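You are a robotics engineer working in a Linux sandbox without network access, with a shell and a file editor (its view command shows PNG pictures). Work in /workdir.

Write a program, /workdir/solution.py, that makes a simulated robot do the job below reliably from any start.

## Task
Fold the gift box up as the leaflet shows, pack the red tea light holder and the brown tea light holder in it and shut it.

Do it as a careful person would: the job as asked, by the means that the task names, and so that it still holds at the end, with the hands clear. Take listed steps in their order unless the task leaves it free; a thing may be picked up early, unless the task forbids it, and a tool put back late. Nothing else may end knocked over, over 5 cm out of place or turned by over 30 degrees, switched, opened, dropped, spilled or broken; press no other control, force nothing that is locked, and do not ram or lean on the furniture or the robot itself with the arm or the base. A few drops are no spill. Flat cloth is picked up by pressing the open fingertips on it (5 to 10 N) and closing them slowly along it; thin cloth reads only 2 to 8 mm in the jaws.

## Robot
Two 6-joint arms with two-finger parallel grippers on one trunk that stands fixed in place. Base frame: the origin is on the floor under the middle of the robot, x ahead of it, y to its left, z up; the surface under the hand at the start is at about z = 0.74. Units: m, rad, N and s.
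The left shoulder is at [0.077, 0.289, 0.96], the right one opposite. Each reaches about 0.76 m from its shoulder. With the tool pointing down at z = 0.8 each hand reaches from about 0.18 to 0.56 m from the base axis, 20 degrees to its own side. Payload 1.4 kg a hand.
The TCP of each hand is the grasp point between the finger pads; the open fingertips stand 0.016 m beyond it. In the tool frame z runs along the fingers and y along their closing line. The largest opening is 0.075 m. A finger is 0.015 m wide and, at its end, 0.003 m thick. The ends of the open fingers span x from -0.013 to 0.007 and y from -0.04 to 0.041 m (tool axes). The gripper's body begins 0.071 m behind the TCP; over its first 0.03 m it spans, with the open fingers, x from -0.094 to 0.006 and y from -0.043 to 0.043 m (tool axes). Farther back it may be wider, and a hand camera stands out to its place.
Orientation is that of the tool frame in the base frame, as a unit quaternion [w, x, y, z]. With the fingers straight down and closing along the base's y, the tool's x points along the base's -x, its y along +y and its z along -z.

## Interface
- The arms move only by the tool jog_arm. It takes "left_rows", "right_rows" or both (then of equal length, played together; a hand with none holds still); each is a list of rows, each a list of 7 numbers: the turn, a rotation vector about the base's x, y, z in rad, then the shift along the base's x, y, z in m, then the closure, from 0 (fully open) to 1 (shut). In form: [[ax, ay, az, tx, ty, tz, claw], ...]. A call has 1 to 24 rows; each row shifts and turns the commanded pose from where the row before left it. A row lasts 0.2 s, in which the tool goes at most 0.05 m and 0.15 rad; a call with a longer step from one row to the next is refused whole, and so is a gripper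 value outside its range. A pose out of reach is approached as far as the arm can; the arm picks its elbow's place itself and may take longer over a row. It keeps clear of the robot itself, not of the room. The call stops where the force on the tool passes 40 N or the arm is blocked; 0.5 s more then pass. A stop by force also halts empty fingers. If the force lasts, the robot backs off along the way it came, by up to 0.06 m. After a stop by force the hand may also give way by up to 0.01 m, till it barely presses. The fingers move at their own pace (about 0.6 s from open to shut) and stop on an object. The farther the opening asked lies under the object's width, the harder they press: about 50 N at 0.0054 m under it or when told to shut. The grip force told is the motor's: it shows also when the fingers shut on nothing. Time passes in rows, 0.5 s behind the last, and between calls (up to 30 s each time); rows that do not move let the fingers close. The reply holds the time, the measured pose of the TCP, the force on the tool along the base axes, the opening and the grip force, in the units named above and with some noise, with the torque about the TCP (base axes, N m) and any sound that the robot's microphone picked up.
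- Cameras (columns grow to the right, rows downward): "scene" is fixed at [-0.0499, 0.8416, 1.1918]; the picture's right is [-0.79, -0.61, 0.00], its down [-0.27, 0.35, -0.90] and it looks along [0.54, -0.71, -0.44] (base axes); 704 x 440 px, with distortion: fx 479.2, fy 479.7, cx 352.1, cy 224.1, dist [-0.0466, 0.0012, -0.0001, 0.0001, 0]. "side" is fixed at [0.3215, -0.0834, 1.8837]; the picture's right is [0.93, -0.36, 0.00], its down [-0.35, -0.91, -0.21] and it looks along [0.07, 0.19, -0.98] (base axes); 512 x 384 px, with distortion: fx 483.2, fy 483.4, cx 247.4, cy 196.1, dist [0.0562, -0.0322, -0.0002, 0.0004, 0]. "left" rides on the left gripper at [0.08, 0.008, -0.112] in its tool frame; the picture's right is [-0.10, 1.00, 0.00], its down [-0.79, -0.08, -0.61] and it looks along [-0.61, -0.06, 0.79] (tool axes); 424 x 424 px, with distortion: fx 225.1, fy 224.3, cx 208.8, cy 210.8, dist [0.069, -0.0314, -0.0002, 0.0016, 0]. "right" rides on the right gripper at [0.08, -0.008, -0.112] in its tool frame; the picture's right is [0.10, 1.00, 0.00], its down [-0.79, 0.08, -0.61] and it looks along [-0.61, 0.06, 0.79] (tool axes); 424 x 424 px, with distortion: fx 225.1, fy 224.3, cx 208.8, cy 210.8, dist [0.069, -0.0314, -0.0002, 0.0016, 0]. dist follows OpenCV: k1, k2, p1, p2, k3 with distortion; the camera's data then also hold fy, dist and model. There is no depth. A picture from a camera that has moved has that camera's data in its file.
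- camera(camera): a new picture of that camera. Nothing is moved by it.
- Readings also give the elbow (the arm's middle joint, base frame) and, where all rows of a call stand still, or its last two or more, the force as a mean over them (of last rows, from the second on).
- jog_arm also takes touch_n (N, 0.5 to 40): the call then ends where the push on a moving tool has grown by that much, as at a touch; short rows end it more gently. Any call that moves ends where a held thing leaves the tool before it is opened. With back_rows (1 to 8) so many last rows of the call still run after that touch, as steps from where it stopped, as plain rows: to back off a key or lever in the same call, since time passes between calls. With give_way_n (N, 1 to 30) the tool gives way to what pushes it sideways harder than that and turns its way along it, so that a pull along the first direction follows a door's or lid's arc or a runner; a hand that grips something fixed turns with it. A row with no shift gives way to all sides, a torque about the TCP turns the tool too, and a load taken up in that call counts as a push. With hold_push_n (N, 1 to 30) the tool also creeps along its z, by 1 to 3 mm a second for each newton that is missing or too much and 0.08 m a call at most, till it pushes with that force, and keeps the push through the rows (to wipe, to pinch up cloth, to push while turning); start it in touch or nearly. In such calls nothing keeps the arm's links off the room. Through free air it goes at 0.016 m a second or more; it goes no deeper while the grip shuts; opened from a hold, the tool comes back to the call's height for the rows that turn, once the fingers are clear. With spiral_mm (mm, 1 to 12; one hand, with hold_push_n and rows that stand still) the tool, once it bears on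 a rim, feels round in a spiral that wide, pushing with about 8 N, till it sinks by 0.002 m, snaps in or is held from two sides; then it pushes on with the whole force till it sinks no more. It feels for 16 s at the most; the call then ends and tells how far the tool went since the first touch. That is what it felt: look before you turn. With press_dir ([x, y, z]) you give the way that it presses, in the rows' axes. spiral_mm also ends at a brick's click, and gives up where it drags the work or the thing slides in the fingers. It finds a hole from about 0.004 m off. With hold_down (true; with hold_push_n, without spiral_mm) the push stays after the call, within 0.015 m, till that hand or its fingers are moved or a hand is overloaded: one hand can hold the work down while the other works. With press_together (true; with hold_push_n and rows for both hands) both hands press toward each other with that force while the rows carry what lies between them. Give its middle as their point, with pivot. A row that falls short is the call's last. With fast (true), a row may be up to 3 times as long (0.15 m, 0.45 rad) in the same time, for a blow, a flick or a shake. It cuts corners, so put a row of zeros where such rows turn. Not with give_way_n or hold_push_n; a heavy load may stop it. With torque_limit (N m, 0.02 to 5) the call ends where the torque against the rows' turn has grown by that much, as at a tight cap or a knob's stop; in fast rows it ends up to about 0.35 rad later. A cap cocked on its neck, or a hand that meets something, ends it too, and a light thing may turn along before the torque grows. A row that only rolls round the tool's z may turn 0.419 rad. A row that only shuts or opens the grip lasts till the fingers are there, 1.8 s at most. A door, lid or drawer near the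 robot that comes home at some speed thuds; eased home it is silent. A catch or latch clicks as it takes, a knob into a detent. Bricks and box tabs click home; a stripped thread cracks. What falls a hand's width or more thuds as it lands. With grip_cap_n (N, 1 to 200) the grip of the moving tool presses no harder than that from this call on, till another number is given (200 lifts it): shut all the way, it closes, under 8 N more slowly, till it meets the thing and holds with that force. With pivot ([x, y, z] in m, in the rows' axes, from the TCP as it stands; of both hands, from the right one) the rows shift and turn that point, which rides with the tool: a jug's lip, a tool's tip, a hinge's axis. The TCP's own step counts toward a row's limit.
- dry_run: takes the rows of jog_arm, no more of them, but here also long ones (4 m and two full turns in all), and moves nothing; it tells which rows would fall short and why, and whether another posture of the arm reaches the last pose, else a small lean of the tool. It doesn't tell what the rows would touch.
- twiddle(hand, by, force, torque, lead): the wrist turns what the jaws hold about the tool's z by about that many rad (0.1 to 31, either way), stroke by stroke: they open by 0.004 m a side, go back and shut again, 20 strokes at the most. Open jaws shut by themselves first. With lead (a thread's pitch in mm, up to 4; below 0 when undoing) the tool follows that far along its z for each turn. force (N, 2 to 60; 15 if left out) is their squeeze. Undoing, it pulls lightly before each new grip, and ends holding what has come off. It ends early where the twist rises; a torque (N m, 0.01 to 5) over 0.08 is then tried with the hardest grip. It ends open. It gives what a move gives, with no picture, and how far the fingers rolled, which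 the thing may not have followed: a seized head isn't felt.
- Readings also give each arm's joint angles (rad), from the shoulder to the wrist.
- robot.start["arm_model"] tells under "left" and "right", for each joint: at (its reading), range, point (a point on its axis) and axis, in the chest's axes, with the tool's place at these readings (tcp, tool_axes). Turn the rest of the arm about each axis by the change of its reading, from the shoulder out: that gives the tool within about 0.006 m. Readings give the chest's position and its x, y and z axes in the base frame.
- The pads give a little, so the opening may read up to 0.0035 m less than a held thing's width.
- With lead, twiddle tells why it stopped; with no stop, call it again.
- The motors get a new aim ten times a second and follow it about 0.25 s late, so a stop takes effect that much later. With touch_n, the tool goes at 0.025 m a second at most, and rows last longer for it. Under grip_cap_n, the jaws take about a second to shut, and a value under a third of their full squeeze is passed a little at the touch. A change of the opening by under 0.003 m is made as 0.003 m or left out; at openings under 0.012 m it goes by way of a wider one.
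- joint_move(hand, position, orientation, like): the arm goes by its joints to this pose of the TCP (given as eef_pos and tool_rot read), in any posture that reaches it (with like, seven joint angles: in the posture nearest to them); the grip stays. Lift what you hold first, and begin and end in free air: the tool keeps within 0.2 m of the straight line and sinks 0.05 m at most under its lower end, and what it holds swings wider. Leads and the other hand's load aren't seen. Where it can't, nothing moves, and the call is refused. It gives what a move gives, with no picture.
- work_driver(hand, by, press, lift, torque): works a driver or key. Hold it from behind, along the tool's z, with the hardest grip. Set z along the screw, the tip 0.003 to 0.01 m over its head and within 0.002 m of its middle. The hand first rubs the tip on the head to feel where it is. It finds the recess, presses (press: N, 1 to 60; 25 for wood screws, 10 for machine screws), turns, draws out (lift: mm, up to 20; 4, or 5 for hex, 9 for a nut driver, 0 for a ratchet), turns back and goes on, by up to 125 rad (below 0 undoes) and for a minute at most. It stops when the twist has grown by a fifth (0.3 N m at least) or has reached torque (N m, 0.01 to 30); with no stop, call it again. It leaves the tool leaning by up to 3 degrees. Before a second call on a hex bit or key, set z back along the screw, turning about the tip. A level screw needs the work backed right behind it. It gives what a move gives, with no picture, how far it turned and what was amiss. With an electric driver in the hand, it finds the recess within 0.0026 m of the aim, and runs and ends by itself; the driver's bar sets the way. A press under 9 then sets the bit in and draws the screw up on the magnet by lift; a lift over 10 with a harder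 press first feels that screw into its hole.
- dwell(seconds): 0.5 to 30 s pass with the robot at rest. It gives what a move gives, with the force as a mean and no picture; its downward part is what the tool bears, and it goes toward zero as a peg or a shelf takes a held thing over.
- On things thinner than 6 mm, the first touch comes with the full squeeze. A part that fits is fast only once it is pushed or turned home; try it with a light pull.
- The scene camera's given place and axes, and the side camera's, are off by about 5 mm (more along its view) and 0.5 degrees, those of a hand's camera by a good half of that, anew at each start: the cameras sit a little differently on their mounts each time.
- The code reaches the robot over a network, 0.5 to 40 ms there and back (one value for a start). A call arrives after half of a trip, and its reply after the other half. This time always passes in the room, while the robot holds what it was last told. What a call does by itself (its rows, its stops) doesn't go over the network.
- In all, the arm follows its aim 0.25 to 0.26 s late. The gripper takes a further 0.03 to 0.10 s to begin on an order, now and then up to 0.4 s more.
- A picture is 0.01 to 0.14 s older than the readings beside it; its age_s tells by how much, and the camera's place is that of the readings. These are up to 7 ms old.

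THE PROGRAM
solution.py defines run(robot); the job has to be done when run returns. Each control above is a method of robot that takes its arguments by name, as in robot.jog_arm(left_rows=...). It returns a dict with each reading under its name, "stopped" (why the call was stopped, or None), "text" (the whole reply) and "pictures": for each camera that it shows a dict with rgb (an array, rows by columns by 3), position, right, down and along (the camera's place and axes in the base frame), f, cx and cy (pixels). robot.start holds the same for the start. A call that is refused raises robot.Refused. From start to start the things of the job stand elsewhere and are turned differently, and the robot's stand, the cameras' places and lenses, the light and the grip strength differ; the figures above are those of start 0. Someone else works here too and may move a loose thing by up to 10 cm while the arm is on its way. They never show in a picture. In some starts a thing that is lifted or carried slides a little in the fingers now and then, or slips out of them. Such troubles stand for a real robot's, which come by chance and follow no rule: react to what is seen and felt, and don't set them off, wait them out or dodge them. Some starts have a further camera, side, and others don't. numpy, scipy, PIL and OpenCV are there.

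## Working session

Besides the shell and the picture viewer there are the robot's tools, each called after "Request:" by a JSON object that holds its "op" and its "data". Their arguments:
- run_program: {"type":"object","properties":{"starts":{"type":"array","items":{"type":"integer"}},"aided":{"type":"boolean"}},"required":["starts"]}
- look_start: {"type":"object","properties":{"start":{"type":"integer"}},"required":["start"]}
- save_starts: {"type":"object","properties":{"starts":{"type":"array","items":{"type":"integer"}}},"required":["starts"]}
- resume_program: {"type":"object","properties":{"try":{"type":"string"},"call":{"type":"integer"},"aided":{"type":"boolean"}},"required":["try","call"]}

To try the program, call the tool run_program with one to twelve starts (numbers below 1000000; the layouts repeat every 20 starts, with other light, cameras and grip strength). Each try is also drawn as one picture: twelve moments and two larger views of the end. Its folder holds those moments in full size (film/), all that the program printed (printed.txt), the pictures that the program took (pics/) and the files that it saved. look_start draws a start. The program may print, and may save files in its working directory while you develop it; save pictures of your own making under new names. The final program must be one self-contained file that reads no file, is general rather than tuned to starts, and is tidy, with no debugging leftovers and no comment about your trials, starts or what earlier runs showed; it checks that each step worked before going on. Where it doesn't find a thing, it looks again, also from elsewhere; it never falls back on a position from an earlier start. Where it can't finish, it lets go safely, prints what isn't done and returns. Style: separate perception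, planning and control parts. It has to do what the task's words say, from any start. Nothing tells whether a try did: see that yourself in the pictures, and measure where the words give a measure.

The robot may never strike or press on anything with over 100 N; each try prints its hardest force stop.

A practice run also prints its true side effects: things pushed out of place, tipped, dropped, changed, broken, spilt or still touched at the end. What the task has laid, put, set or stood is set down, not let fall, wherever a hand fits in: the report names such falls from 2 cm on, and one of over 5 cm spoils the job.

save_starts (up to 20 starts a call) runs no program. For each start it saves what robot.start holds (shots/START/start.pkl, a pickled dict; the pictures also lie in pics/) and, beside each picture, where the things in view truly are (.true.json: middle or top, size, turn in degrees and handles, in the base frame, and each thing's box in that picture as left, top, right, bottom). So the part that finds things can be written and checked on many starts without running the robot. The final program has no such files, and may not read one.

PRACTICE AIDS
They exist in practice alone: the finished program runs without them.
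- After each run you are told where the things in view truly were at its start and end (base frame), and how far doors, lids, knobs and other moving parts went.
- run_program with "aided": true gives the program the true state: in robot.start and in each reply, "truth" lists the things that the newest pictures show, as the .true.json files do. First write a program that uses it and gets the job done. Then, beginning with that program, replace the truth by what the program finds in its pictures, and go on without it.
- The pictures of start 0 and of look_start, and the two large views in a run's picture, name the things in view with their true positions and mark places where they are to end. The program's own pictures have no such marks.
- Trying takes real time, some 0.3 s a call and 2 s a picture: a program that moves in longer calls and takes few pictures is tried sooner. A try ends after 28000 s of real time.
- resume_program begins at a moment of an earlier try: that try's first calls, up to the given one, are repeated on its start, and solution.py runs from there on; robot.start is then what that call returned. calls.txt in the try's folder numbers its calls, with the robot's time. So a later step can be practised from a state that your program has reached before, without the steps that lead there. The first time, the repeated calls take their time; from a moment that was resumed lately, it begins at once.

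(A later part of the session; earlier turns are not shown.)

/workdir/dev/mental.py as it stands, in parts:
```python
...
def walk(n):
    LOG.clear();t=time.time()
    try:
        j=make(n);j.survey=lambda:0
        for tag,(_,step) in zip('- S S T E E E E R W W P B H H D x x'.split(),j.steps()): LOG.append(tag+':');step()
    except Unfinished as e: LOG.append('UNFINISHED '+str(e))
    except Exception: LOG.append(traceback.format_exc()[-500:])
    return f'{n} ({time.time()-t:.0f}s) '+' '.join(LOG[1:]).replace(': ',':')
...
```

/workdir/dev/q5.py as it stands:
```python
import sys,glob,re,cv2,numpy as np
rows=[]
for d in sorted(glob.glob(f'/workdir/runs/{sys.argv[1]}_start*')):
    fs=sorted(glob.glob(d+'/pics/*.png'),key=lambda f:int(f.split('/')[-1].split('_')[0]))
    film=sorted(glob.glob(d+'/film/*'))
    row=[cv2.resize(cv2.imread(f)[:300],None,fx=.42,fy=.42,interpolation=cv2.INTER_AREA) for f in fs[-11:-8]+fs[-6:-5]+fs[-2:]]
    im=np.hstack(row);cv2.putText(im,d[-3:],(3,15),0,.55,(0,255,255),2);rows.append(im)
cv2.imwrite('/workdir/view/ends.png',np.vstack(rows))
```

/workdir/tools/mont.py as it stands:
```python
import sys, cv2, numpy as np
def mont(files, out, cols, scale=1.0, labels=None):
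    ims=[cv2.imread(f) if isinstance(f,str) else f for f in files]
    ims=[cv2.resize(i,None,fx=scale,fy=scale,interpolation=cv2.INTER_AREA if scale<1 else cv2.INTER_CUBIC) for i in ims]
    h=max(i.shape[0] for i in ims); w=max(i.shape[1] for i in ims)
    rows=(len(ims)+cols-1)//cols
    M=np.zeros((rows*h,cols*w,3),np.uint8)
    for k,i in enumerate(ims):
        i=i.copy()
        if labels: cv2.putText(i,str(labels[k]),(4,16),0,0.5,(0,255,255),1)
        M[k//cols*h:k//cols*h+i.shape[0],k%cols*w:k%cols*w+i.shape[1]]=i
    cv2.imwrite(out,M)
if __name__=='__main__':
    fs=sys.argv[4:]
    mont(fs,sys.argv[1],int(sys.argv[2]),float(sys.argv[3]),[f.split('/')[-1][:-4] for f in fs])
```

View /workdir/view/ends.png

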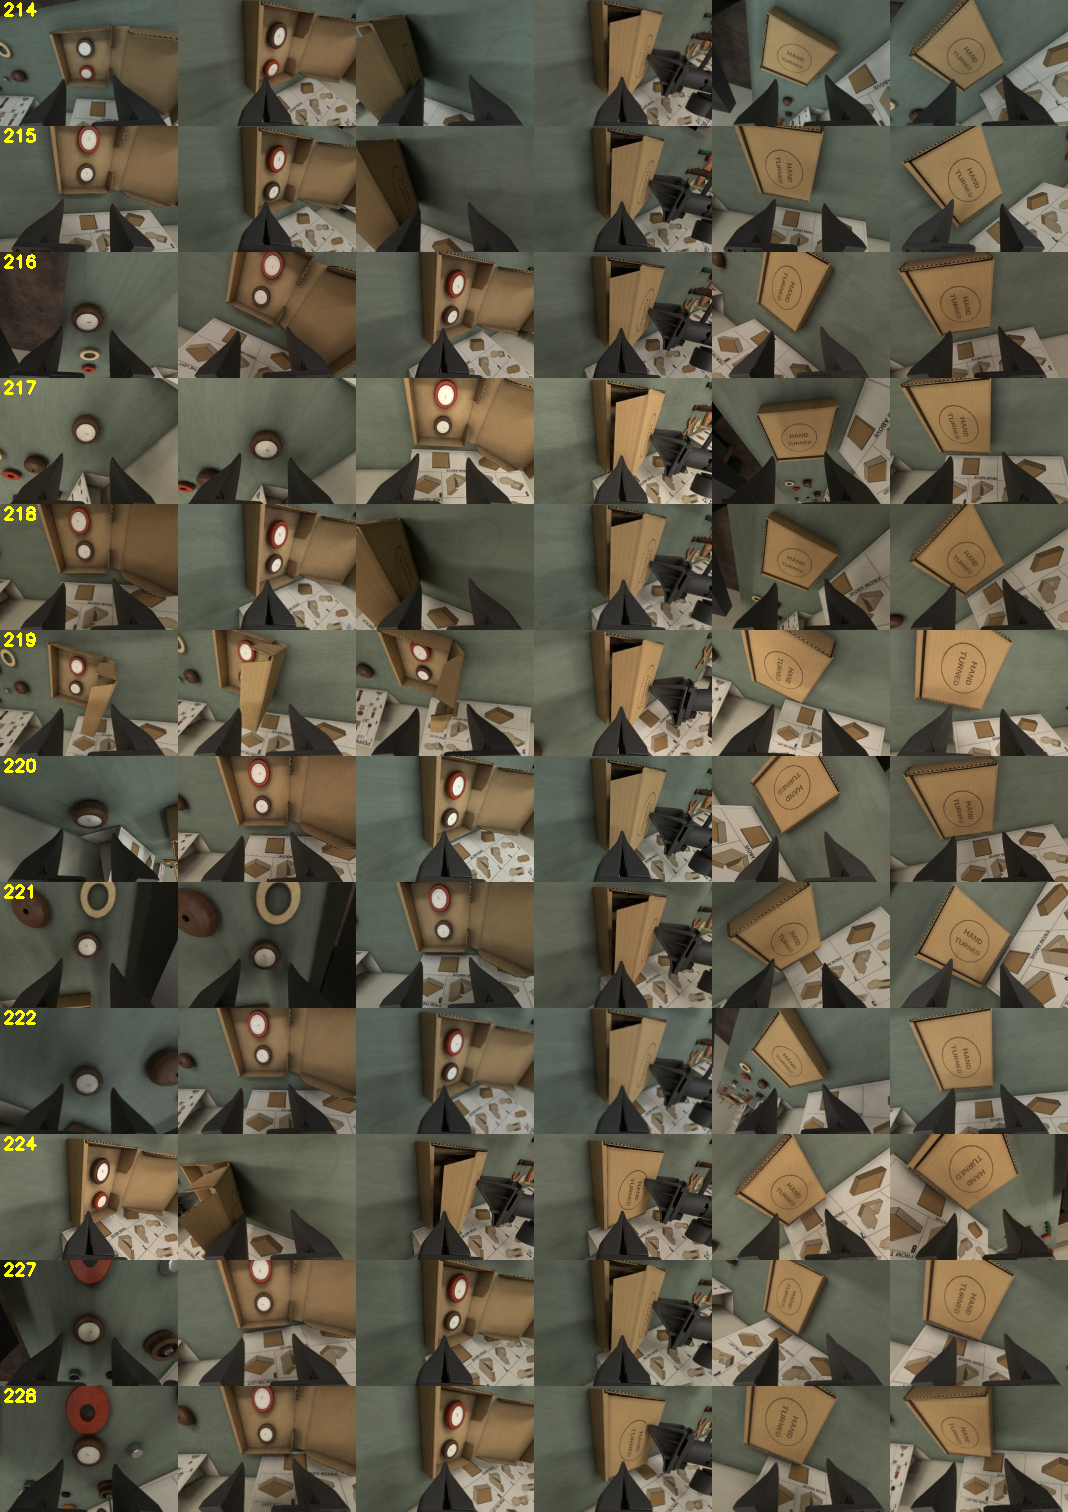

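```bash
cd /workdir && P=runs/138_start219/pics; python3 tools/mont.py view/m219.png 4 0.9 $(python3 -c "
import glob
fs=sorted(glob.glob('$P/*.png'),key=lambda f:int(f.split('/')[-1].split('_')[0]));print(*fs[-8:])"); ls runs/138_start219/film
```

```text
00_0s.png
01_66s.png
02_110s.png
03_198s.png
04_364s.png
05_572s.png
06_826s.png
07_1196s.png
08_1431s.png
09_1759s.png
10_2066s.png
11_2532s.png
```

View /workdir/view/m219.png

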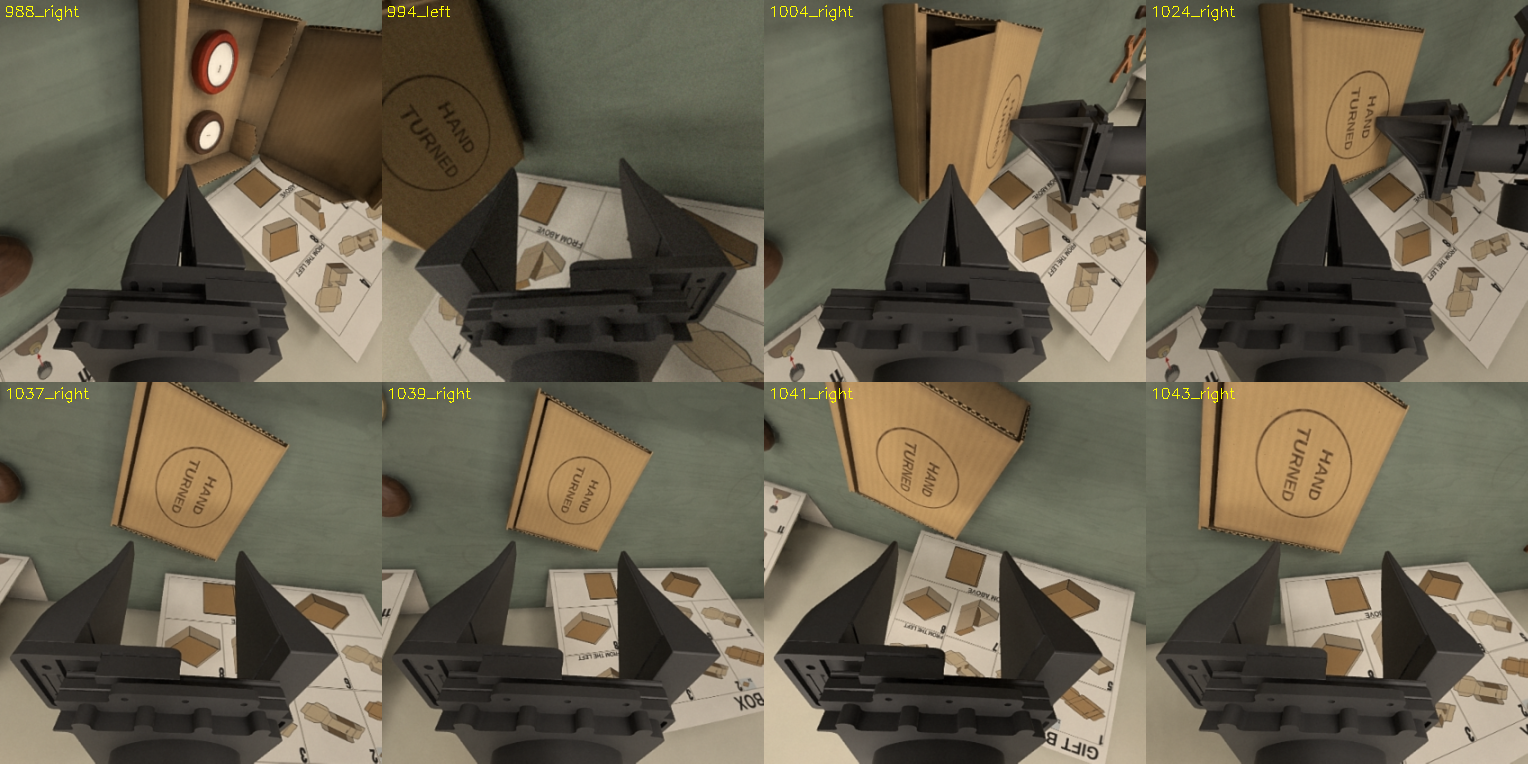

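Request:
{"op": "run_program", "data": {"starts": [223,225,226,229,230,231,232,233]}}

```text
start 223: the program ran to its end; ended at 2256 s after 887 calls; force stops 0; side effects: none; picture: runs/139_start223/film.png
truly, at the start (base frame, m): gift box middle [0.308, -0.083, 0.741], turned -3.0 degrees; tea light holder middle [0.494, -0.187, 0.749], turned -13.0 degrees; gift box inside top [0.308, -0.081, 0.743], turned -3.0 degrees; tea light holder middle [0.284, -0.315, 0.749], turned 104.0 degrees; gift box back wall middle [0.314, 0.023, 0.741], turned to -0.0 degrees (shut 90.0, open 0.0); gift box left back ear middle [0.204, 0.029, 0.741], turned to 0.0 degrees (shut 90.0, open 0.0); gift box left side middle [0.197, -0.076, 0.741], turned to 0.0 degrees (shut 90.0, open 0.0); maple band middle [0.275, -0.393, 0.746], turned -90.0 degrees; mill head middle [0.385, -0.393, 0.759], turned -90.0 degrees; gift box lid middle [0.32, 0.123, 0.741], turned to 0.0 degrees (shut 90.0, open 0.0); gift box right back ear middle [0.424, 0.016, 0.741], turned to 0.0 degrees (shut 90.0, open 0.0); gift box right side middle [0.418, -0.089, 0.741], turned to 0.0 degrees (shut 90.0, open 0.0); gift box left lid wing middle [0.22, 0.133, 0.741], turned to 0.0 degrees (shut 90.0, open 0.0); gift box inner wall middle [0.298, -0.242, 0.741], turned to 0.0 degrees (shut 90.0, open 0.0); gift box front wall middle [0.301, -0.188, 0.741], turned to -0.0 degrees (shut 90.0, open 0.0); mill collar middle [0.305, -0.488, 0.748], turned -90.0 degrees
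truly, at the end (base frame, m): gift box middle [0.367, -0.048, 0.741], turned -3.0 degrees; tea light holder middle [0.328, -0.04, 0.752], turned 46.0 degrees; gift box inside top [0.368, -0.046, 0.743], turned -3.0 degrees; tea light holder middle [0.402, -0.045, 0.752], turned 159.0 degrees; pyramid post middle [0.34, 0.502, 0.8], turned -90.0 degrees; pyramid post middle [0.34, 0.562, 0.8], turned -90.0 degrees; pyramid post middle [0.34, 0.442, 0.8], turned -90.0 degrees; turned tree middle [0.245, 0.537, 0.765], turned -90.0 degrees; turned tree middle [0.245, 0.477, 0.765], turned -90.0 degrees; pyramid post middle [0.34, 0.622, 0.8], turned -90.0 degrees; turned tree middle [0.245, 0.597, 0.765], turned -90.0 degrees; mill collar middle [0.305, -0.488, 0.748], turned -90.0 degrees; maple band middle [0.275, -0.393, 0.746], turned -90.0 degrees; top cross middle [0.442, 0.492, 0.745], turned -90.0 degrees; mill knob middle [0.405, -0.488, 0.75], turned -90.0 degrees; mill head middle [0.385, -0.393, 0.759], turned -90.0 degrees
truly, parts that move: gift box back wall turns from 90 (shut) to 0 (open) degrees: -0 at the start, -1.2 to 90.5 on the way, 87.7 at the end; gift box left back ear turns from 90 (shut) to 0 (open) degrees: 0 at the start, -25.5 to 147.5 on the way, 89.4 at the end; gift box left side turns from 90 (shut) to 0 (open) degrees: 0 at the start, 0 to 145.2 on the way, 89.6 at the end; gift box lid turns from 90 (shut) to 0 (open) degrees: 0 at the start, -0.8 to 94.7 on the way, 94.7 at the end; gift box right back ear turns from 90 (shut) to 0 (open) degrees: 0 at the start, -39.7 to 146.7 on the way, 89.4 at the end; gift box right side turns from 90 (shut) to 0 (open) degrees: 0 at the start, 0 to 149.3 on the way, 89.6 at the end; gift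 box left lid wing turns from 90 (shut) to 0 (open) degrees: 0 at the start, 0 to 155 on the way, 92.8 at the end; gift box inner wall turns from 90 (shut) to 0 (open) degrees: 0 at the start, -1 to 109.3 on the way, 85.9 at the end
The box is folded, packed and shut.

start 225: the program ran to its end; ended at 2362 s after 891 calls; force stops 0; side effects: none; picture: runs/139_start225/film.png
truly, at the start (base frame, m): gift box middle [0.285, 0.052, 0.741], turned 20.0 degrees; tea light holder middle [0.197, -0.238, 0.749], turned 79.0 degrees; gift box inside top [0.285, 0.053, 0.743], turned 20.0 degrees; tea light holder middle [0.354, -0.233, 0.749], turned 151.0 degrees; pyramid post middle [0.29, 0.442, 0.8], turned -90.0 degrees; pyramid post middle [0.29, 0.502, 0.8], turned -90.0 degrees; mill head middle [0.335, -0.393, 0.759], turned -90.0 degrees; pyramid post middle [0.29, 0.562, 0.8], turned -90.0 degrees; turned tree middle [0.195, 0.477, 0.765], turned -90.0 degrees; gift box right lid wing middle [0.31, 0.282, 0.741], turned to 0.0 degrees (shut 90.0, open 0.0); top cross middle [0.392, 0.492, 0.745], turned -90.0 degrees; gift box lid flap middle [0.184, 0.336, 0.741], turned to 0.0 degrees (shut 90.0, open 0.0); maple band middle [0.225, -0.393, 0.746], turned -90.0 degrees; turned tree middle [0.195, 0.537, 0.765], turned -90.0 degrees; mill knob middle [0.355, -0.488, 0.75], turned -90.0 degrees; gift box lid middle [0.216, 0.246, 0.741], turned to -0.0 degrees (shut 90.0, open 0.0)
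truly, at the end (base frame, m): gift box middle [0.351, -0.04, 0.741], turned -1.0 degrees; tea light holder middle [0.31, -0.036, 0.752], turned 94.0 degrees; gift box inside top [0.351, -0.038, 0.743], turned -1.0 degrees; tea light holder middle [0.385, -0.038, 0.752], turned -36.0 degrees; pyramid post middle [0.29, 0.502, 0.8], turned -90.0 degrees; pyramid post middle [0.29, 0.562, 0.8], turned -90.0 degrees; pyramid post middle [0.29, 0.442, 0.8], turned -90.0 degrees; pyramid post middle [0.29, 0.622, 0.8], turned -90.0 degrees; turned tree middle [0.195, 0.477, 0.765], turned -90.0 degrees; mill collar middle [0.255, -0.488, 0.748], turned -90.0 degrees; mill knob middle [0.355, -0.488, 0.75], turned -90.0 degrees; top cross middle [0.392, 0.492, 0.745], turned -90.0 degrees; maple band middle [0.225, -0.393, 0.746], turned -90.0 degrees; mill head middle [0.335, -0.393, 0.759], turned -90.0 degrees; turntable spindle middle [0.4, 0.642, 0.812], turned -90.0 degrees; mill foot middle [0.405, -0.608, 0.827], turned -90.0 degrees
truly, parts that move: gift box right lid wing turns from 90 (shut) to 0 (open) degrees: 0 at the start, 0 to 167.1 on the way, 96.8 at the end; gift box lid flap turns from 90 (shut) to 0 (open) degrees: 0 at the start, 0 to 112.8 on the way, 85.2 at the end; gift box lid turns from 90 (shut) to 0 (open) degrees: -0 at the start, -0.6 to 94.4 on the way, 94.4 at the end; gift box left front ear turns from 90 (shut) to 0 (open) degrees: -0 at the start, -22.9 to 140.3 on the way, 89.6 at the end; gift box right back ear turns from 90 (shut) to 0 (open) degrees: 0 at the start, -30.8 to 147.6 on the way, 89.4 at the end; gift box inner wall turns from 90 (shut) to 0 (open) degrees: 0 at the start, 0 to 109.6 on the way, 87.3 at the end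; gift box wall top turns from 90 (shut) to 0 (open) degrees: -0 at the start, -0 to 105 on the way, 92 at the end; gift box back wall turns from 90 (shut) to 0 (open) degrees: -0 at the start, -0.8 to 90.5 on the way, 88 at the end
The box is folded, packed and shut.

start 226: the program ran to its end; ended at 1900 s after 760 calls; force stops 1, the hardest at 40 N; side effects: none; picture: runs/139_start226/film.png
truly, at the start (base frame, m): gift box middle [0.379, 0.205, 0.741], turned 19.0 degrees; tea light holder middle [0.348, -0.036, 0.749], turned 4.0 degrees; gift box inside top [0.379, 0.206, 0.743], turned 19.0 degrees; tea light holder middle [0.361, -0.128, 0.749], turned 15.0 degrees; gift box back wall middle [0.346, 0.305, 0.741], turned to -0.0 degrees (shut 90.0, open 0.0); mill collar middle [0.355, -0.338, 0.748], turned -90.0 degrees; gift box left back ear middle [0.241, 0.269, 0.741], turned to 0.0 degrees (shut 90.0, open 0.0); gift box lid middle [0.314, 0.4, 0.741], turned to -0.0 degrees (shut 90.0, open 0.0); gift box right back ear middle [0.45, 0.339, 0.741], turned to 0.0 degrees (shut 90.0, open 0.0); gift box left lid wing middle [0.217, 0.371, 0.741], turned to 0.0 degrees (shut 90.0, open 0.0); gift box left side middle [0.274, 0.169, 0.741], turned to 0.0 degrees (shut 90.0, open 0.0); gift box right lid wing middle [0.408, 0.435, 0.741], turned to 0.0 degrees (shut 90.0, open 0.0); gift box right side middle [0.484, 0.24, 0.741], turned to 0.0 degrees (shut 90.0, open 0.0); maple band middle [0.325, -0.243, 0.746], turned -90.0 degrees; mill knob middle [0.455, -0.338, 0.75], turned -90.0 degrees; mill foot middle [0.505, -0.458, 0.827], turned -90.0 degrees
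truly, at the end (base frame, m): gift box middle [0.386, 0.068, 0.741], turned 1.0 degrees; tea light holder middle [0.343, 0.07, 0.752], turned 21.0 degrees; gift box inside top [0.386, 0.07, 0.743], turned 1.0 degrees; tea light holder middle [0.428, 0.072, 0.752], turned 0.0 degrees; turned tree middle [0.295, 0.627, 0.765], turned -90.0 degrees; pyramid post middle [0.39, 0.592, 0.8], turned -90.0 degrees; pyramid post middle [0.39, 0.652, 0.8], turned -90.0 degrees; turned tree middle [0.295, 0.687, 0.765], turned -90.0 degrees; pyramid post middle [0.39, 0.712, 0.8], turned -90.0 degrees; mill collar middle [0.355, -0.338, 0.748], turned -90.0 degrees; turned tree middle [0.295, 0.747, 0.765], turned -90.0 degrees; pyramid post middle [0.39, 0.772, 0.8], turned -90.0 degrees; mill foot middle [0.505, -0.458, 0.827], turned -90.0 degrees; mill barrel middle [0.49, -0.663, 0.775], turned -90.0 degrees; top cross middle [0.492, 0.642, 0.745], turned -90.0 degrees; mill knob middle [0.455, -0.338, 0.75], turned -90.0 degrees
truly, parts that move: gift box back wall turns from 90 (shut) to 0 (open) degrees: -0 at the start, -1.1 to 90.5 on the way, 87.7 at the end; gift box left back ear turns from 90 (shut) to 0 (open) degrees: 0 at the start, -18.9 to 147.7 on the way, 89.4 at the end; gift box lid turns from 90 (shut) to 0 (open) degrees: -0 at the start, -0.9 to 94.8 on the way, 94.8 at the end; gift box right back ear turns from 90 (shut) to 0 (open) degrees: 0 at the start, -34.1 to 146.8 on the way, 89.4 at the end; gift box left lid wing turns from 90 (shut) to 0 (open) degrees: 0 at the start, 0 to 156.4 on the way, 93.7 at the end; gift box left side turns from 90 (shut) to 0 (open) degrees: 0 at the start, 0 to 142.8 on the way, 89.6 at the end; gift box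 right lid wing turns from 90 (shut) to 0 (open) degrees: 0 at the start, 0 to 160.4 on the way, 96.1 at the end; gift box right side turns from 90 (shut) to 0 (open) degrees: 0 at the start, 0 to 148 on the way, 89.7 at the end
The box is folded, packed and shut.

start 229: the program ran to its end; ended at 2564 s after 938 calls; force stops 0; side effects: none; picture: runs/139_start229/film.png
truly, at the start (base frame, m): gift box middle [0.334, 0.186, 0.741], turned -8.0 degrees; tea light holder middle [0.246, -0.05, 0.749], turned -122.0 degrees; gift box inside top [0.334, 0.188, 0.743], turned -8.0 degrees; tea light holder middle [0.456, -0.096, 0.749], turned -74.0 degrees; gift box back wall middle [0.348, 0.291, 0.741], turned to -0.0 degrees (shut 90.0, open 0.0); gift box lid middle [0.362, 0.391, 0.741], turned to 0.0 degrees (shut 90.0, open 0.0); gift box right back ear middle [0.458, 0.275, 0.741], turned to 0.0 degrees (shut 90.0, open 0.0); gift box right lid wing middle [0.462, 0.38, 0.741], turned to 0.0 degrees (shut 90.0, open 0.0); mill collar middle [0.305, -0.338, 0.748], turned -90.0 degrees; gift box left back ear middle [0.239, 0.306, 0.741], turned to 0.0 degrees (shut 90.0, open 0.0); gift box leaflet middle [0.582, 0.202, 0.887], turned -90.0 degrees; gift box left lid wing middle [0.263, 0.408, 0.741], turned to 0.0 degrees (shut 90.0, open 0.0); gift box right side middle [0.443, 0.171, 0.741], turned to 0.0 degrees (shut 90.0, open 0.0); mill knob middle [0.405, -0.338, 0.75], turned -90.0 degrees; gift box lid flap middle [0.376, 0.486, 0.741], turned to 0.0 degrees (shut 90.0, open 0.0); gift box left side middle [0.224, 0.202, 0.741], turned to 0.0 degrees (shut 90.0, open 0.0)
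truly, at the end (base frame, m): gift box middle [0.407, 0.07, 0.741], turned 2.0 degrees; tea light holder middle [0.439, 0.077, 0.752], turned 27.0 degrees; gift box inside top [0.407, 0.071, 0.743], turned 2.0 degrees; tea light holder middle [0.368, 0.069, 0.752], turned -27.0 degrees; pyramid post middle [0.34, 0.592, 0.8], turned -90.0 degrees; turned tree middle [0.245, 0.627, 0.765], turned -90.0 degrees; pyramid post middle [0.34, 0.652, 0.8], turned -90.0 degrees; pyramid post middle [0.34, 0.712, 0.8], turned -90.0 degrees; mill collar middle [0.305, -0.338, 0.748], turned -90.0 degrees; mill foot middle [0.455, -0.458, 0.827], turned -90.0 degrees; mill barrel middle [0.44, -0.663, 0.775], turned -90.0 degrees; mill knob middle [0.405, -0.338, 0.75], turned -90.0 degrees; top cross middle [0.442, 0.642, 0.745], turned -90.0 degrees; pepper mill leaflet middle [0.583, -0.458, 0.887], turned -90.0 degrees; maple band middle [0.275, -0.243, 0.746], turned -90.0 degrees; mill head middle [0.385, -0.243, 0.759], turned -90.0 degrees
truly, parts that move: gift box back wall turns from 90 (shut) to 0 (open) degrees: -0 at the start, -1.2 to 90.5 on the way, 87.5 at the end; gift box lid turns from 90 (shut) to 0 (open) degrees: 0 at the start, -1.1 to 94.9 on the way, 94.9 at the end; gift box right back ear turns from 90 (shut) to 0 (open) degrees: 0 at the start, -32.2 to 147.3 on the way, 89.4 at the end; gift box right lid wing turns from 90 (shut) to 0 (open) degrees: 0 at the start, 0 to 163.2 on the way, 94.6 at the end; gift box left back ear turns from 90 (shut) to 0 (open) degrees: 0 at the start, -23.6 to 146.4 on the way, 89.4 at the end; gift box left lid wing turns from 90 (shut) to 0 (open) degrees: 0 at the start, 0 to 158.7 on the way, 92.2 at the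 end; gift box right side turns from 90 (shut) to 0 (open) degrees: 0 at the start, 0 to 149.1 on the way, 90.1 at the end; gift box lid flap turns from 90 (shut) to 0 (open) degrees: 0 at the start, 0 to 110.7 on the way, 84.5 at the end
The box is folded, packed and shut.

start 230: the program ran to its end; ended at 2462 s after 949 calls; force stops 1, the hardest at 40 N; side effects: none; picture: runs/139_start230/film.png
truly, at the start (base frame, m): gift box middle [0.28, 0.261, 0.741], turned 2.0 degrees; tea light holder middle [0.249, -0.044, 0.749], turned -63.0 degrees; gift box inside top [0.28, 0.263, 0.743], turned 2.0 degrees; tea light holder middle [0.464, -0.034, 0.749], turned 18.0 degrees; gift box back wall middle [0.277, 0.367, 0.741], turned to -0.0 degrees (shut 90.0, open 0.0); mill foot middle [0.405, -0.408, 0.827], turned -90.0 degrees; mill knob middle [0.355, -0.288, 0.75], turned -90.0 degrees; mill collar middle [0.255, -0.288, 0.748], turned -90.0 degrees; gift box left back ear middle [0.167, 0.364, 0.741], turned to 0.0 degrees (shut 90.0, open 0.0); pepper mill leaflet middle [0.533, -0.408, 0.887], turned -90.0 degrees; gift box right back ear middle [0.388, 0.369, 0.741], turned to 0.0 degrees (shut 90.0, open 0.0); gift box lid middle [0.274, 0.467, 0.741], turned to 0.0 degrees (shut 90.0, open 0.0); gift box left side middle [0.169, 0.258, 0.741], turned to 0.0 degrees (shut 90.0, open 0.0); gift box right side middle [0.391, 0.264, 0.741], turned to 0.0 degrees (shut 90.0, open 0.0); mill head middle [0.335, -0.193, 0.759], turned -90.0 degrees; gift box left lid wing middle [0.174, 0.468, 0.741], turned to 0.0 degrees (shut 90.0, open 0.0)
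truly, at the end (base frame, m): gift box middle [0.351, 0.093, 0.741], turned 1.0 degrees; tea light holder middle [0.316, 0.09, 0.752], turned -32.0 degrees; gift box inside top [0.351, 0.094, 0.743], turned 1.0 degrees; tea light holder middle [0.397, 0.1, 0.752], turned -26.0 degrees; pyramid post middle [0.29, 0.642, 0.8], turned -90.0 degrees; pyramid post middle [0.29, 0.702, 0.8], turned -90.0 degrees; turned tree middle [0.195, 0.677, 0.765], turned -90.0 degrees; mill barrel middle [0.39, -0.613, 0.775], turned -90.0 degrees; mill foot middle [0.405, -0.408, 0.827], turned -90.0 degrees; pyramid post middle [0.29, 0.762, 0.8], turned -90.0 degrees; turned tree middle [0.195, 0.737, 0.765], turned -90.0 degrees; top cross middle [0.392, 0.692, 0.745], turned -90.0 degrees; mill collar middle [0.255, -0.288, 0.748], turned -90.0 degrees; pepper mill leaflet middle [0.533, -0.408, 0.887], turned -90.0 degrees; mill knob middle [0.355, -0.288, 0.75], turned -90.0 degrees; turned tree middle [0.195, 0.797, 0.765], turned -90.0 degrees
truly, parts that move: gift box back wall turns from 90 (shut) to 0 (open) degrees: -0 at the start, -0.4 to 90.5 on the way, 90 at the end; gift box left back ear turns from 90 (shut) to 0 (open) degrees: 0 at the start, -23 to 146.9 on the way, 89.6 at the end; gift box right back ear turns from 90 (shut) to 0 (open) degrees: 0 at the start, -38.4 to 147.2 on the way, 89.6 at the end; gift box lid turns from 90 (shut) to 0 (open) degrees: 0 at the start, -0.9 to 92.1 on the way, 92.1 at the end; gift box left side turns from 90 (shut) to 0 (open) degrees: 0 at the start, 0 to 144.3 on the way, 89.4 at the end; gift box right side turns from 90 (shut) to 0 (open) degrees: 0 at the start, 0 to 149 on the way, 89.4 at the end; gift box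 left lid wing turns from 90 (shut) to 0 (open) degrees: 0 at the start, 0 to 156.8 on the way, 93.9 at the end; gift box right lid wing turns from 90 (shut) to 0 (open) degrees: 0 at the start, 0 to 162.1 on the way, 97 at the end
The box is folded, packed and shut.

start 231: the program ran to its end; ended at 2161 s after 822 calls; force stops 1, the hardest at 40 N; side effects: none; picture: runs/139_start231/film.png
truly, at the start (base frame, m): gift box middle [0.389, 0.175, 0.741], turned 4.0 degrees; tea light holder middle [0.292, -0.126, 0.749], turned 93.0 degrees; gift box inside top [0.389, 0.177, 0.743], turned 4.0 degrees; tea light holder middle [0.441, -0.125, 0.749], turned 115.0 degrees; gift box left side middle [0.279, 0.168, 0.741], turned to 0.0 degrees (shut 90.0, open 0.0); gift box inner wall middle [0.4, 0.016, 0.741], turned to 0.0 degrees (shut 90.0, open 0.0); gift box back wall middle [0.382, 0.281, 0.741], turned to -0.0 degrees (shut 90.0, open 0.0); gift box left back ear middle [0.272, 0.273, 0.741], turned to 0.0 degrees (shut 90.0, open 0.0); gift box wall top middle [0.399, 0.042, 0.741], turned to -0.0 degrees (shut 90.0, open 0.0); gift box left front ear middle [0.286, 0.06, 0.741], turned to -0.0 degrees (shut 90.0, open 0.0); maple band middle [0.325, -0.243, 0.746], turned -90.0 degrees; gift box front wall middle [0.397, 0.07, 0.741], turned to -0.0 degrees (shut 90.0, open 0.0); mill head middle [0.435, -0.243, 0.759], turned -90.0 degrees; gift box right side middle [0.5, 0.183, 0.741], turned to 0.0 degrees (shut 90.0, open 0.0); gift box right back ear middle [0.492, 0.288, 0.741], turned to 0.0 degrees (shut 90.0, open 0.0); gift box lid middle [0.375, 0.381, 0.741], turned to 0.0 degrees (shut 90.0, open 0.0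)
truly, at the end (base frame, m): gift box middle [0.386, 0.029, 0.741], turned 0.0 degrees; tea light holder middle [0.34, 0.039, 0.752], turned 19.0 degrees; gift box inside top [0.386, 0.031, 0.743], turned 0.0 degrees; pyramid post middle [0.39, 0.592, 0.8], turned -90.0 degrees; turned tree middle [0.295, 0.627, 0.765], turned -90.0 degrees; pyramid post middle [0.39, 0.652, 0.8], turned -90.0 degrees; turned tree middle [0.295, 0.687, 0.765], turned -90.0 degrees; pyramid post middle [0.39, 0.712, 0.8], turned -90.0 degrees; turned tree middle [0.295, 0.747, 0.765], turned -90.0 degrees; mill collar middle [0.355, -0.338, 0.748], turned -90.0 degrees; pyramid post middle [0.39, 0.772, 0.8], turned -90.0 degrees; top cross middle [0.492, 0.642, 0.745], turned -90.0 degrees; mill foot middle [0.505, -0.458, 0.827], turned -90.0 degrees; mill barrel middle [0.49, -0.663, 0.775], turned -90.0 degrees; mill knob middle [0.455, -0.338, 0.75], turned -90.0 degrees; maple band middle [0.325, -0.243, 0.746], turned -90.0 degrees
truly, parts that move: gift box left side turns from 90 (shut) to 0 (open) degrees: 0 at the start, 0 to 146.6 on the way, 89.5 at the end; gift box inner wall turns from 90 (shut) to 0 (open) degrees: 0 at the start, -0.1 to 109.9 on the way, 87.6 at the end; gift box back wall turns from 90 (shut) to 0 (open) degrees: -0 at the start, -0.5 to 90.5 on the way, 89.6 at the end; gift box left back ear turns from 90 (shut) to 0 (open) degrees: 0 at the start, -27.9 to 147.8 on the way, 89.6 at the end; gift box wall top turns from 90 (shut) to 0 (open) degrees: -0 at the start, -0.1 to 110.7 on the way, 91.5 at the end; gift box left front ear turns from 90 (shut) to 0 (open) degrees: -0 at the start, -28 to 138.8 on the way, 89.6 at the end; gift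 box front wall turns from 90 (shut) to 0 (open) degrees: -0 at the start, -0.1 to 90.7 on the way, 89.4 at the end; gift box right side turns from 90 (shut) to 0 (open) degrees: 0 at the start, 0 to 148.5 on the way, 89.5 at the end
The box is folded, packed and shut.

start 232: the program ran to its end; ended at 2340 s after 885 calls; force stops 0; side effects: none; picture: runs/139_start232/film.png
truly, at the start (base frame, m): gift box middle [0.321, -0.036, 0.741], turned -5.0 degrees; tea light holder middle [0.281, -0.3, 0.749], turned -21.0 degrees; gift box inside top [0.321, -0.035, 0.743], turned -5.0 degrees; tea light holder middle [0.558, -0.246, 0.749], turned -75.0 degrees; pyramid post middle [0.34, 0.442, 0.8], turned -90.0 degrees; mill head middle [0.385, -0.393, 0.759], turned -90.0 degrees; pyramid post middle [0.34, 0.502, 0.8], turned -90.0 degrees; maple band middle [0.275, -0.393, 0.746], turned -90.0 degrees; turned tree middle [0.245, 0.477, 0.765], turned -90.0 degrees; mill knob middle [0.405, -0.488, 0.75], turned -90.0 degrees; mill collar middle [0.305, -0.488, 0.748], turned -90.0 degrees; gift box lid flap middle [0.345, 0.265, 0.741], turned to 0.0 degrees (shut 90.0, open 0.0); pyramid post middle [0.34, 0.562, 0.8], turned -90.0 degrees; turned tree middle [0.245, 0.537, 0.765], turned -90.0 degrees; top cross middle [0.442, 0.492, 0.745], turned -90.0 degrees; gift box inner wall middle [0.308, -0.196, 0.741], turned to 0.0 degrees (shut 90.0, open 0.0)
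truly, at the end (base frame, m): gift box middle [0.389, -0.036, 0.741], turned 0.0 degrees; tea light holder middle [0.351, -0.033, 0.752], turned -154.0 degrees; gift box inside top [0.389, -0.034, 0.743], turned 0.0 degrees; tea light holder middle [0.428, -0.032, 0.752], turned -121.0 degrees; pyramid post middle [0.34, 0.502, 0.8], turned -90.0 degrees; pyramid post middle [0.34, 0.562, 0.8], turned -90.0 degrees; turned tree middle [0.245, 0.537, 0.765], turned -90.0 degrees; turned tree middle [0.245, 0.477, 0.765], turned -90.0 degrees; pyramid post middle [0.34, 0.442, 0.8], turned -90.0 degrees; turned tree middle [0.245, 0.597, 0.765], turned -90.0 degrees; mill collar middle [0.305, -0.488, 0.748], turned -90.0 degrees; pyramid post middle [0.34, 0.622, 0.8], turned -90.0 degrees; maple band middle [0.275, -0.393, 0.746], turned -90.0 degrees; mill knob middle [0.405, -0.488, 0.75], turned -90.0 degrees; mill head middle [0.385, -0.393, 0.759], turned -90.0 degrees; top cross middle [0.442, 0.492, 0.745], turned -90.0 degrees
truly, parts that move: gift box lid flap turns from 90 (shut) to 0 (open) degrees: 0 at the start, 0 to 113.4 on the way, 87.1 at the end; gift box inner wall turns from 90 (shut) to 0 (open) degrees: 0 at the start, 0 to 108.7 on the way, 88.7 at the end; gift box left front ear turns from 90 (shut) to 0 (open) degrees: -0 at the start, -21 to 139.3 on the way, 89.6 at the end; gift box front wall turns from 90 (shut) to 0 (open) degrees: -0 at the start, -0.2 to 90.9 on the way, 89.4 at the end; gift box left lid wing turns from 90 (shut) to 0 (open) degrees: 0 at the start, 0 to 156.7 on the way, 93.4 at the end; gift box wall top turns from 90 (shut) to 0 (open) degrees: -0 at the start, -0 to 106.8 on the way, 90.5 at the end; gift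 box lid turns from 90 (shut) to 0 (open) degrees: 0 at the start, -0.7 to 92.8 on the way, 92.8 at the end; gift box left back ear turns from 90 (shut) to 0 (open) degrees: 0 at the start, -21 to 147.1 on the way, 89.5 at the end
The box is folded, packed and shut.

start 233: the program ran to its end; ended at 2574 s after 995 calls; force stops 0; side effects: none; picture: runs/139_start233/film.png
truly, at the start (base frame, m): gift box middle [0.236, 0.131, 0.741], turned 2.0 degrees; tea light holder middle [0.283, -0.149, 0.749], turned -130.0 degrees; gift box inside top [0.236, 0.132, 0.743], turned 2.0 degrees; tea light holder middle [0.451, -0.105, 0.749], turned -72.0 degrees; mill head middle [0.335, -0.243, 0.759], turned -90.0 degrees; maple band middle [0.225, -0.243, 0.746], turned -90.0 degrees; mill knob middle [0.355, -0.338, 0.75], turned -90.0 degrees; gift box front wall middle [0.24, 0.025, 0.741], turned to -0.0 degrees (shut 90.0, open 0.0); gift box inner wall middle [0.242, -0.029, 0.741], turned to 0.0 degrees (shut 90.0, open 0.0); gift box right side middle [0.346, 0.135, 0.741], turned to 0.0 degrees (shut 90.0, open 0.0); gift box wall top middle [0.241, -0.002, 0.741], turned to -0.0 degrees (shut 90.0, open 0.0); gift box right front ear middle [0.35, 0.027, 0.741], turned to -0.0 degrees (shut 90.0, open 0.0); mill collar middle [0.255, -0.338, 0.748], turned -90.0 degrees; gift box left side middle [0.125, 0.127, 0.741], turned to -0.0 degrees (shut 90.0, open 0.0); gift box back wall middle [0.232, 0.236, 0.741], turned to -0.0 degrees (shut 90.0, open 0.0); gift box left front ear middle [0.129, 0.019, 0.741], turned to -0.0 degrees (shut 90.0, open 0.0)
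truly, at the end (base frame, m): gift box middle [0.354, 0.096, 0.741], turned 2.0 degrees; tea light holder middle [0.398, 0.082, 0.752], turned -53.0 degrees; gift box inside top [0.354, 0.098, 0.743], turned 2.0 degrees; tea light holder middle [0.32, 0.093, 0.752], turned -10.0 degrees; pyramid post middle [0.29, 0.592, 0.8], turned -90.0 degrees; pyramid post middle [0.29, 0.652, 0.8], turned -90.0 degrees; turned tree middle [0.195, 0.627, 0.765], turned -90.0 degrees; pyramid post middle [0.29, 0.712, 0.8], turned -90.0 degrees; turned tree middle [0.195, 0.687, 0.765], turned -90.0 degrees; mill foot middle [0.405, -0.458, 0.827], turned -90.0 degrees; top cross middle [0.392, 0.642, 0.745], turned -90.0 degrees; mill barrel middle [0.39, -0.663, 0.775], turned -90.0 degrees; mill collar middle [0.255, -0.338, 0.748], turned -90.0 degrees; mill knob middle [0.355, -0.338, 0.75], turned -90.0 degrees; pyramid post middle [0.29, 0.772, 0.8], turned -90.0 degrees; turned tree middle [0.195, 0.747, 0.765], turned -90.0 degrees
truly, parts that move: gift box front wall turns from 90 (shut) to 0 (open) degrees: -0 at the start, -0.2 to 90.9 on the way, 89.4 at the end; gift box inner wall turns from 90 (shut) to 0 (open) degrees: 0 at the start, -0.1 to 109.8 on the way, 88.2 at the end; gift box right side turns from 90 (shut) to 0 (open) degrees: 0 at the start, 0 to 147.9 on the way, 89.5 at the end; gift box wall top turns from 90 (shut) to 0 (open) degrees: -0 at the start, -0.1 to 118.9 on the way, 91 at the end; gift box right front ear turns from 90 (shut) to 0 (open) degrees: -0 at the start, -27.8 to 138.6 on the way, 89.6 at the end; gift box left side turns from 90 (shut) to 0 (open) degrees: -0 at the start, -0 to 145.1 on the way, 89.5 at the end; gift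 box back wall turns from 90 (shut) to 0 (open) degrees: -0 at the start, -1.1 to 90.5 on the way, 89.2 at the end; gift box left front ear turns from 90 (shut) to 0 (open) degrees: -0 at the start, -25.3 to 138.9 on the way, 89.6 at the end
The box is folded, packed and shut.
```

```bash
cd /workdir; sed -i 's/fs\[-11:-8\]+fs\[-6:-5\]+fs\[-2:\]/fs[-12:-8]+fs[-2:]/' dev/q5.py; python3 dev/q5.py 139; cmp solution.py final_g.py && cmp solution.py runs/139_start233/solution.py && echo same; grep -nE "note\(|both\(|truth|open\(|pickle|imwrite|sys\.|/workdir" solution.py; grep -n "print(" solution.py; grep -n "^# \|^#" solution.py | head -20; grep -nE "#.*(start [0-9]|run [0-9]|tried|earlier run|practice)" solution.py; sed -n 1,6p solution.py; tail -22 solution.py; python3 - <<'E'
import ast,re
src=open('/workdir/solution.py').read();t=ast.parse(src)
names=[n.name for n in ast.walk(t) if isinstance(n,(ast.FunctionDef,ast.ClassDef))]+[a.asname or a.name for n in ast.walk(t) if isinstance(n,(ast.Import,ast.ImportFrom)) for a in n.names]
print('unused:',[n for n in names if len(re.findall(r'\b'+n+r'\b',src))<2 and not n.startswith('__')])
E
```

```text
same
2832:            print(f"Could not {what}: {reason}.")
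2833:            print("Also not done:", ", ".join(what for what, _ in steps) or "nothing")
2836:        print("The box is folded, packed and shut.")
25:# ======================================================================================
26:# Models: geometry, the arms and the box
27:# ======================================================================================
105:# The hand in its tool frame.  The fingers' straight edge faces the camera (+x).
110:# Spheres round the hand: x, y, z, radius, whether it rides on a finger; mirrored in y.
223:# The blank lies in its own frame: origin in the middle of the floor, half way through the
224:# card, the lid towards +y.  "near" parts lie towards -x, "far" parts towards +x.
347:# ======================================================================================
348:# Perception
349:# ======================================================================================
1035:# ======================================================================================
1036:# Planning
1037:# ======================================================================================
1333:# For each kind of panel: its length, the grip that drags it up, and places along its crease.  The grip on
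1334:# the wall top is light, as a hard one would buckle the next crease instead.
1837:# ======================================================================================
1838:# Control
1839:# ======================================================================================
2086:# ======================================================================================
2087:# The job
"""Fold a mailer box from its flat blank, pack two tea light holders and shut it.

Lengths are in millimetres, forces in newtons and named angles in degrees; they are
converted at the robot's interface.  The file has four parts: models, perception,
planning and control, followed by the steps of the job.
"""

    def withdraw(self):
        """Take both hands clear of everything."""
        for side in SIDES:
            self.body.let_go(side)
            with suppress(Halted):
                self.body.park(side)


def run(robot):
    job = Job(robot)
    steps = job.steps()
    for what, action in steps:
        try:
            action()
        except Exception as reason:     # whatever has gone wrong, the hands still have to let go
            print(f"Could not {what}: {reason}.")
            print("Also not done:", ", ".join(what for what, _ in steps) or "nothing")
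            break
    else:
        print("The box is folded, packed and shut.")
    job.withdraw()
unused: []
```

View /workdir/view/ends.png

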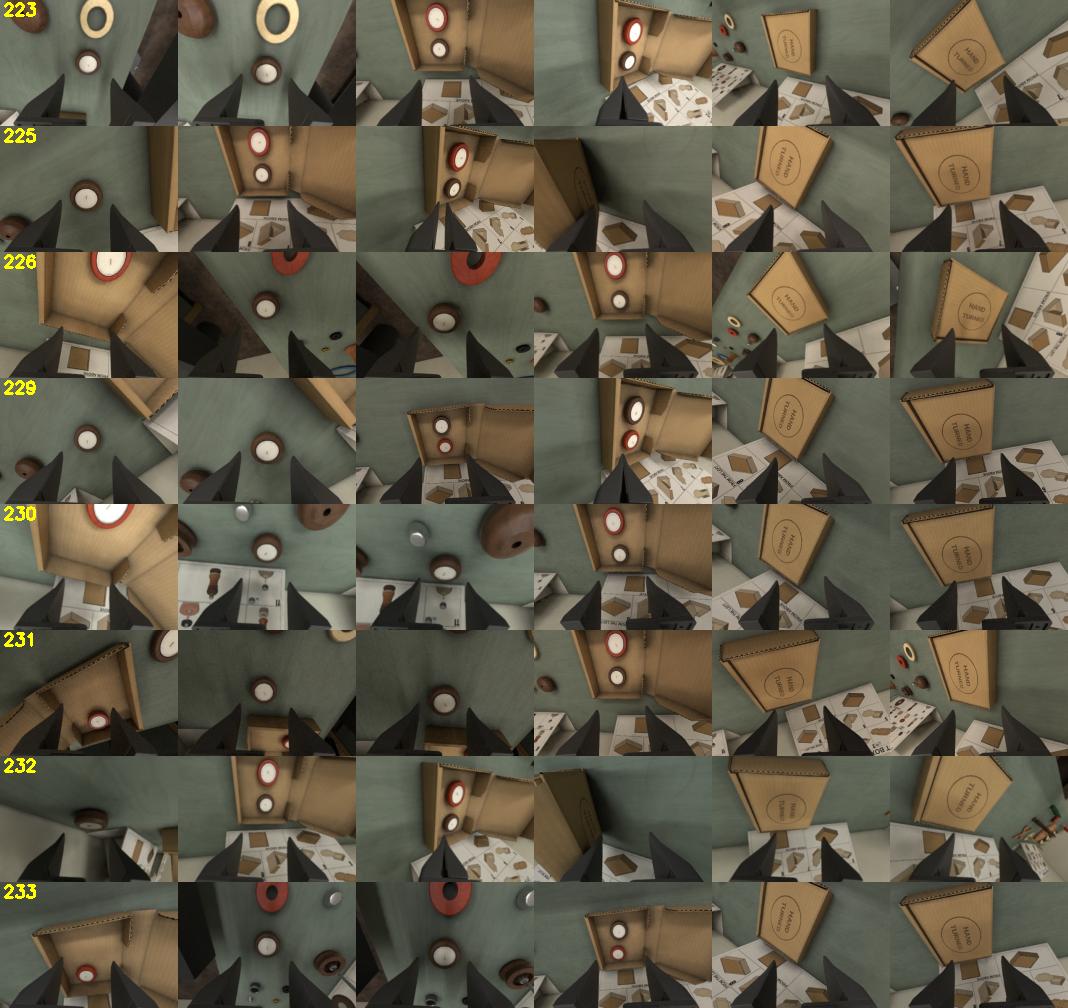

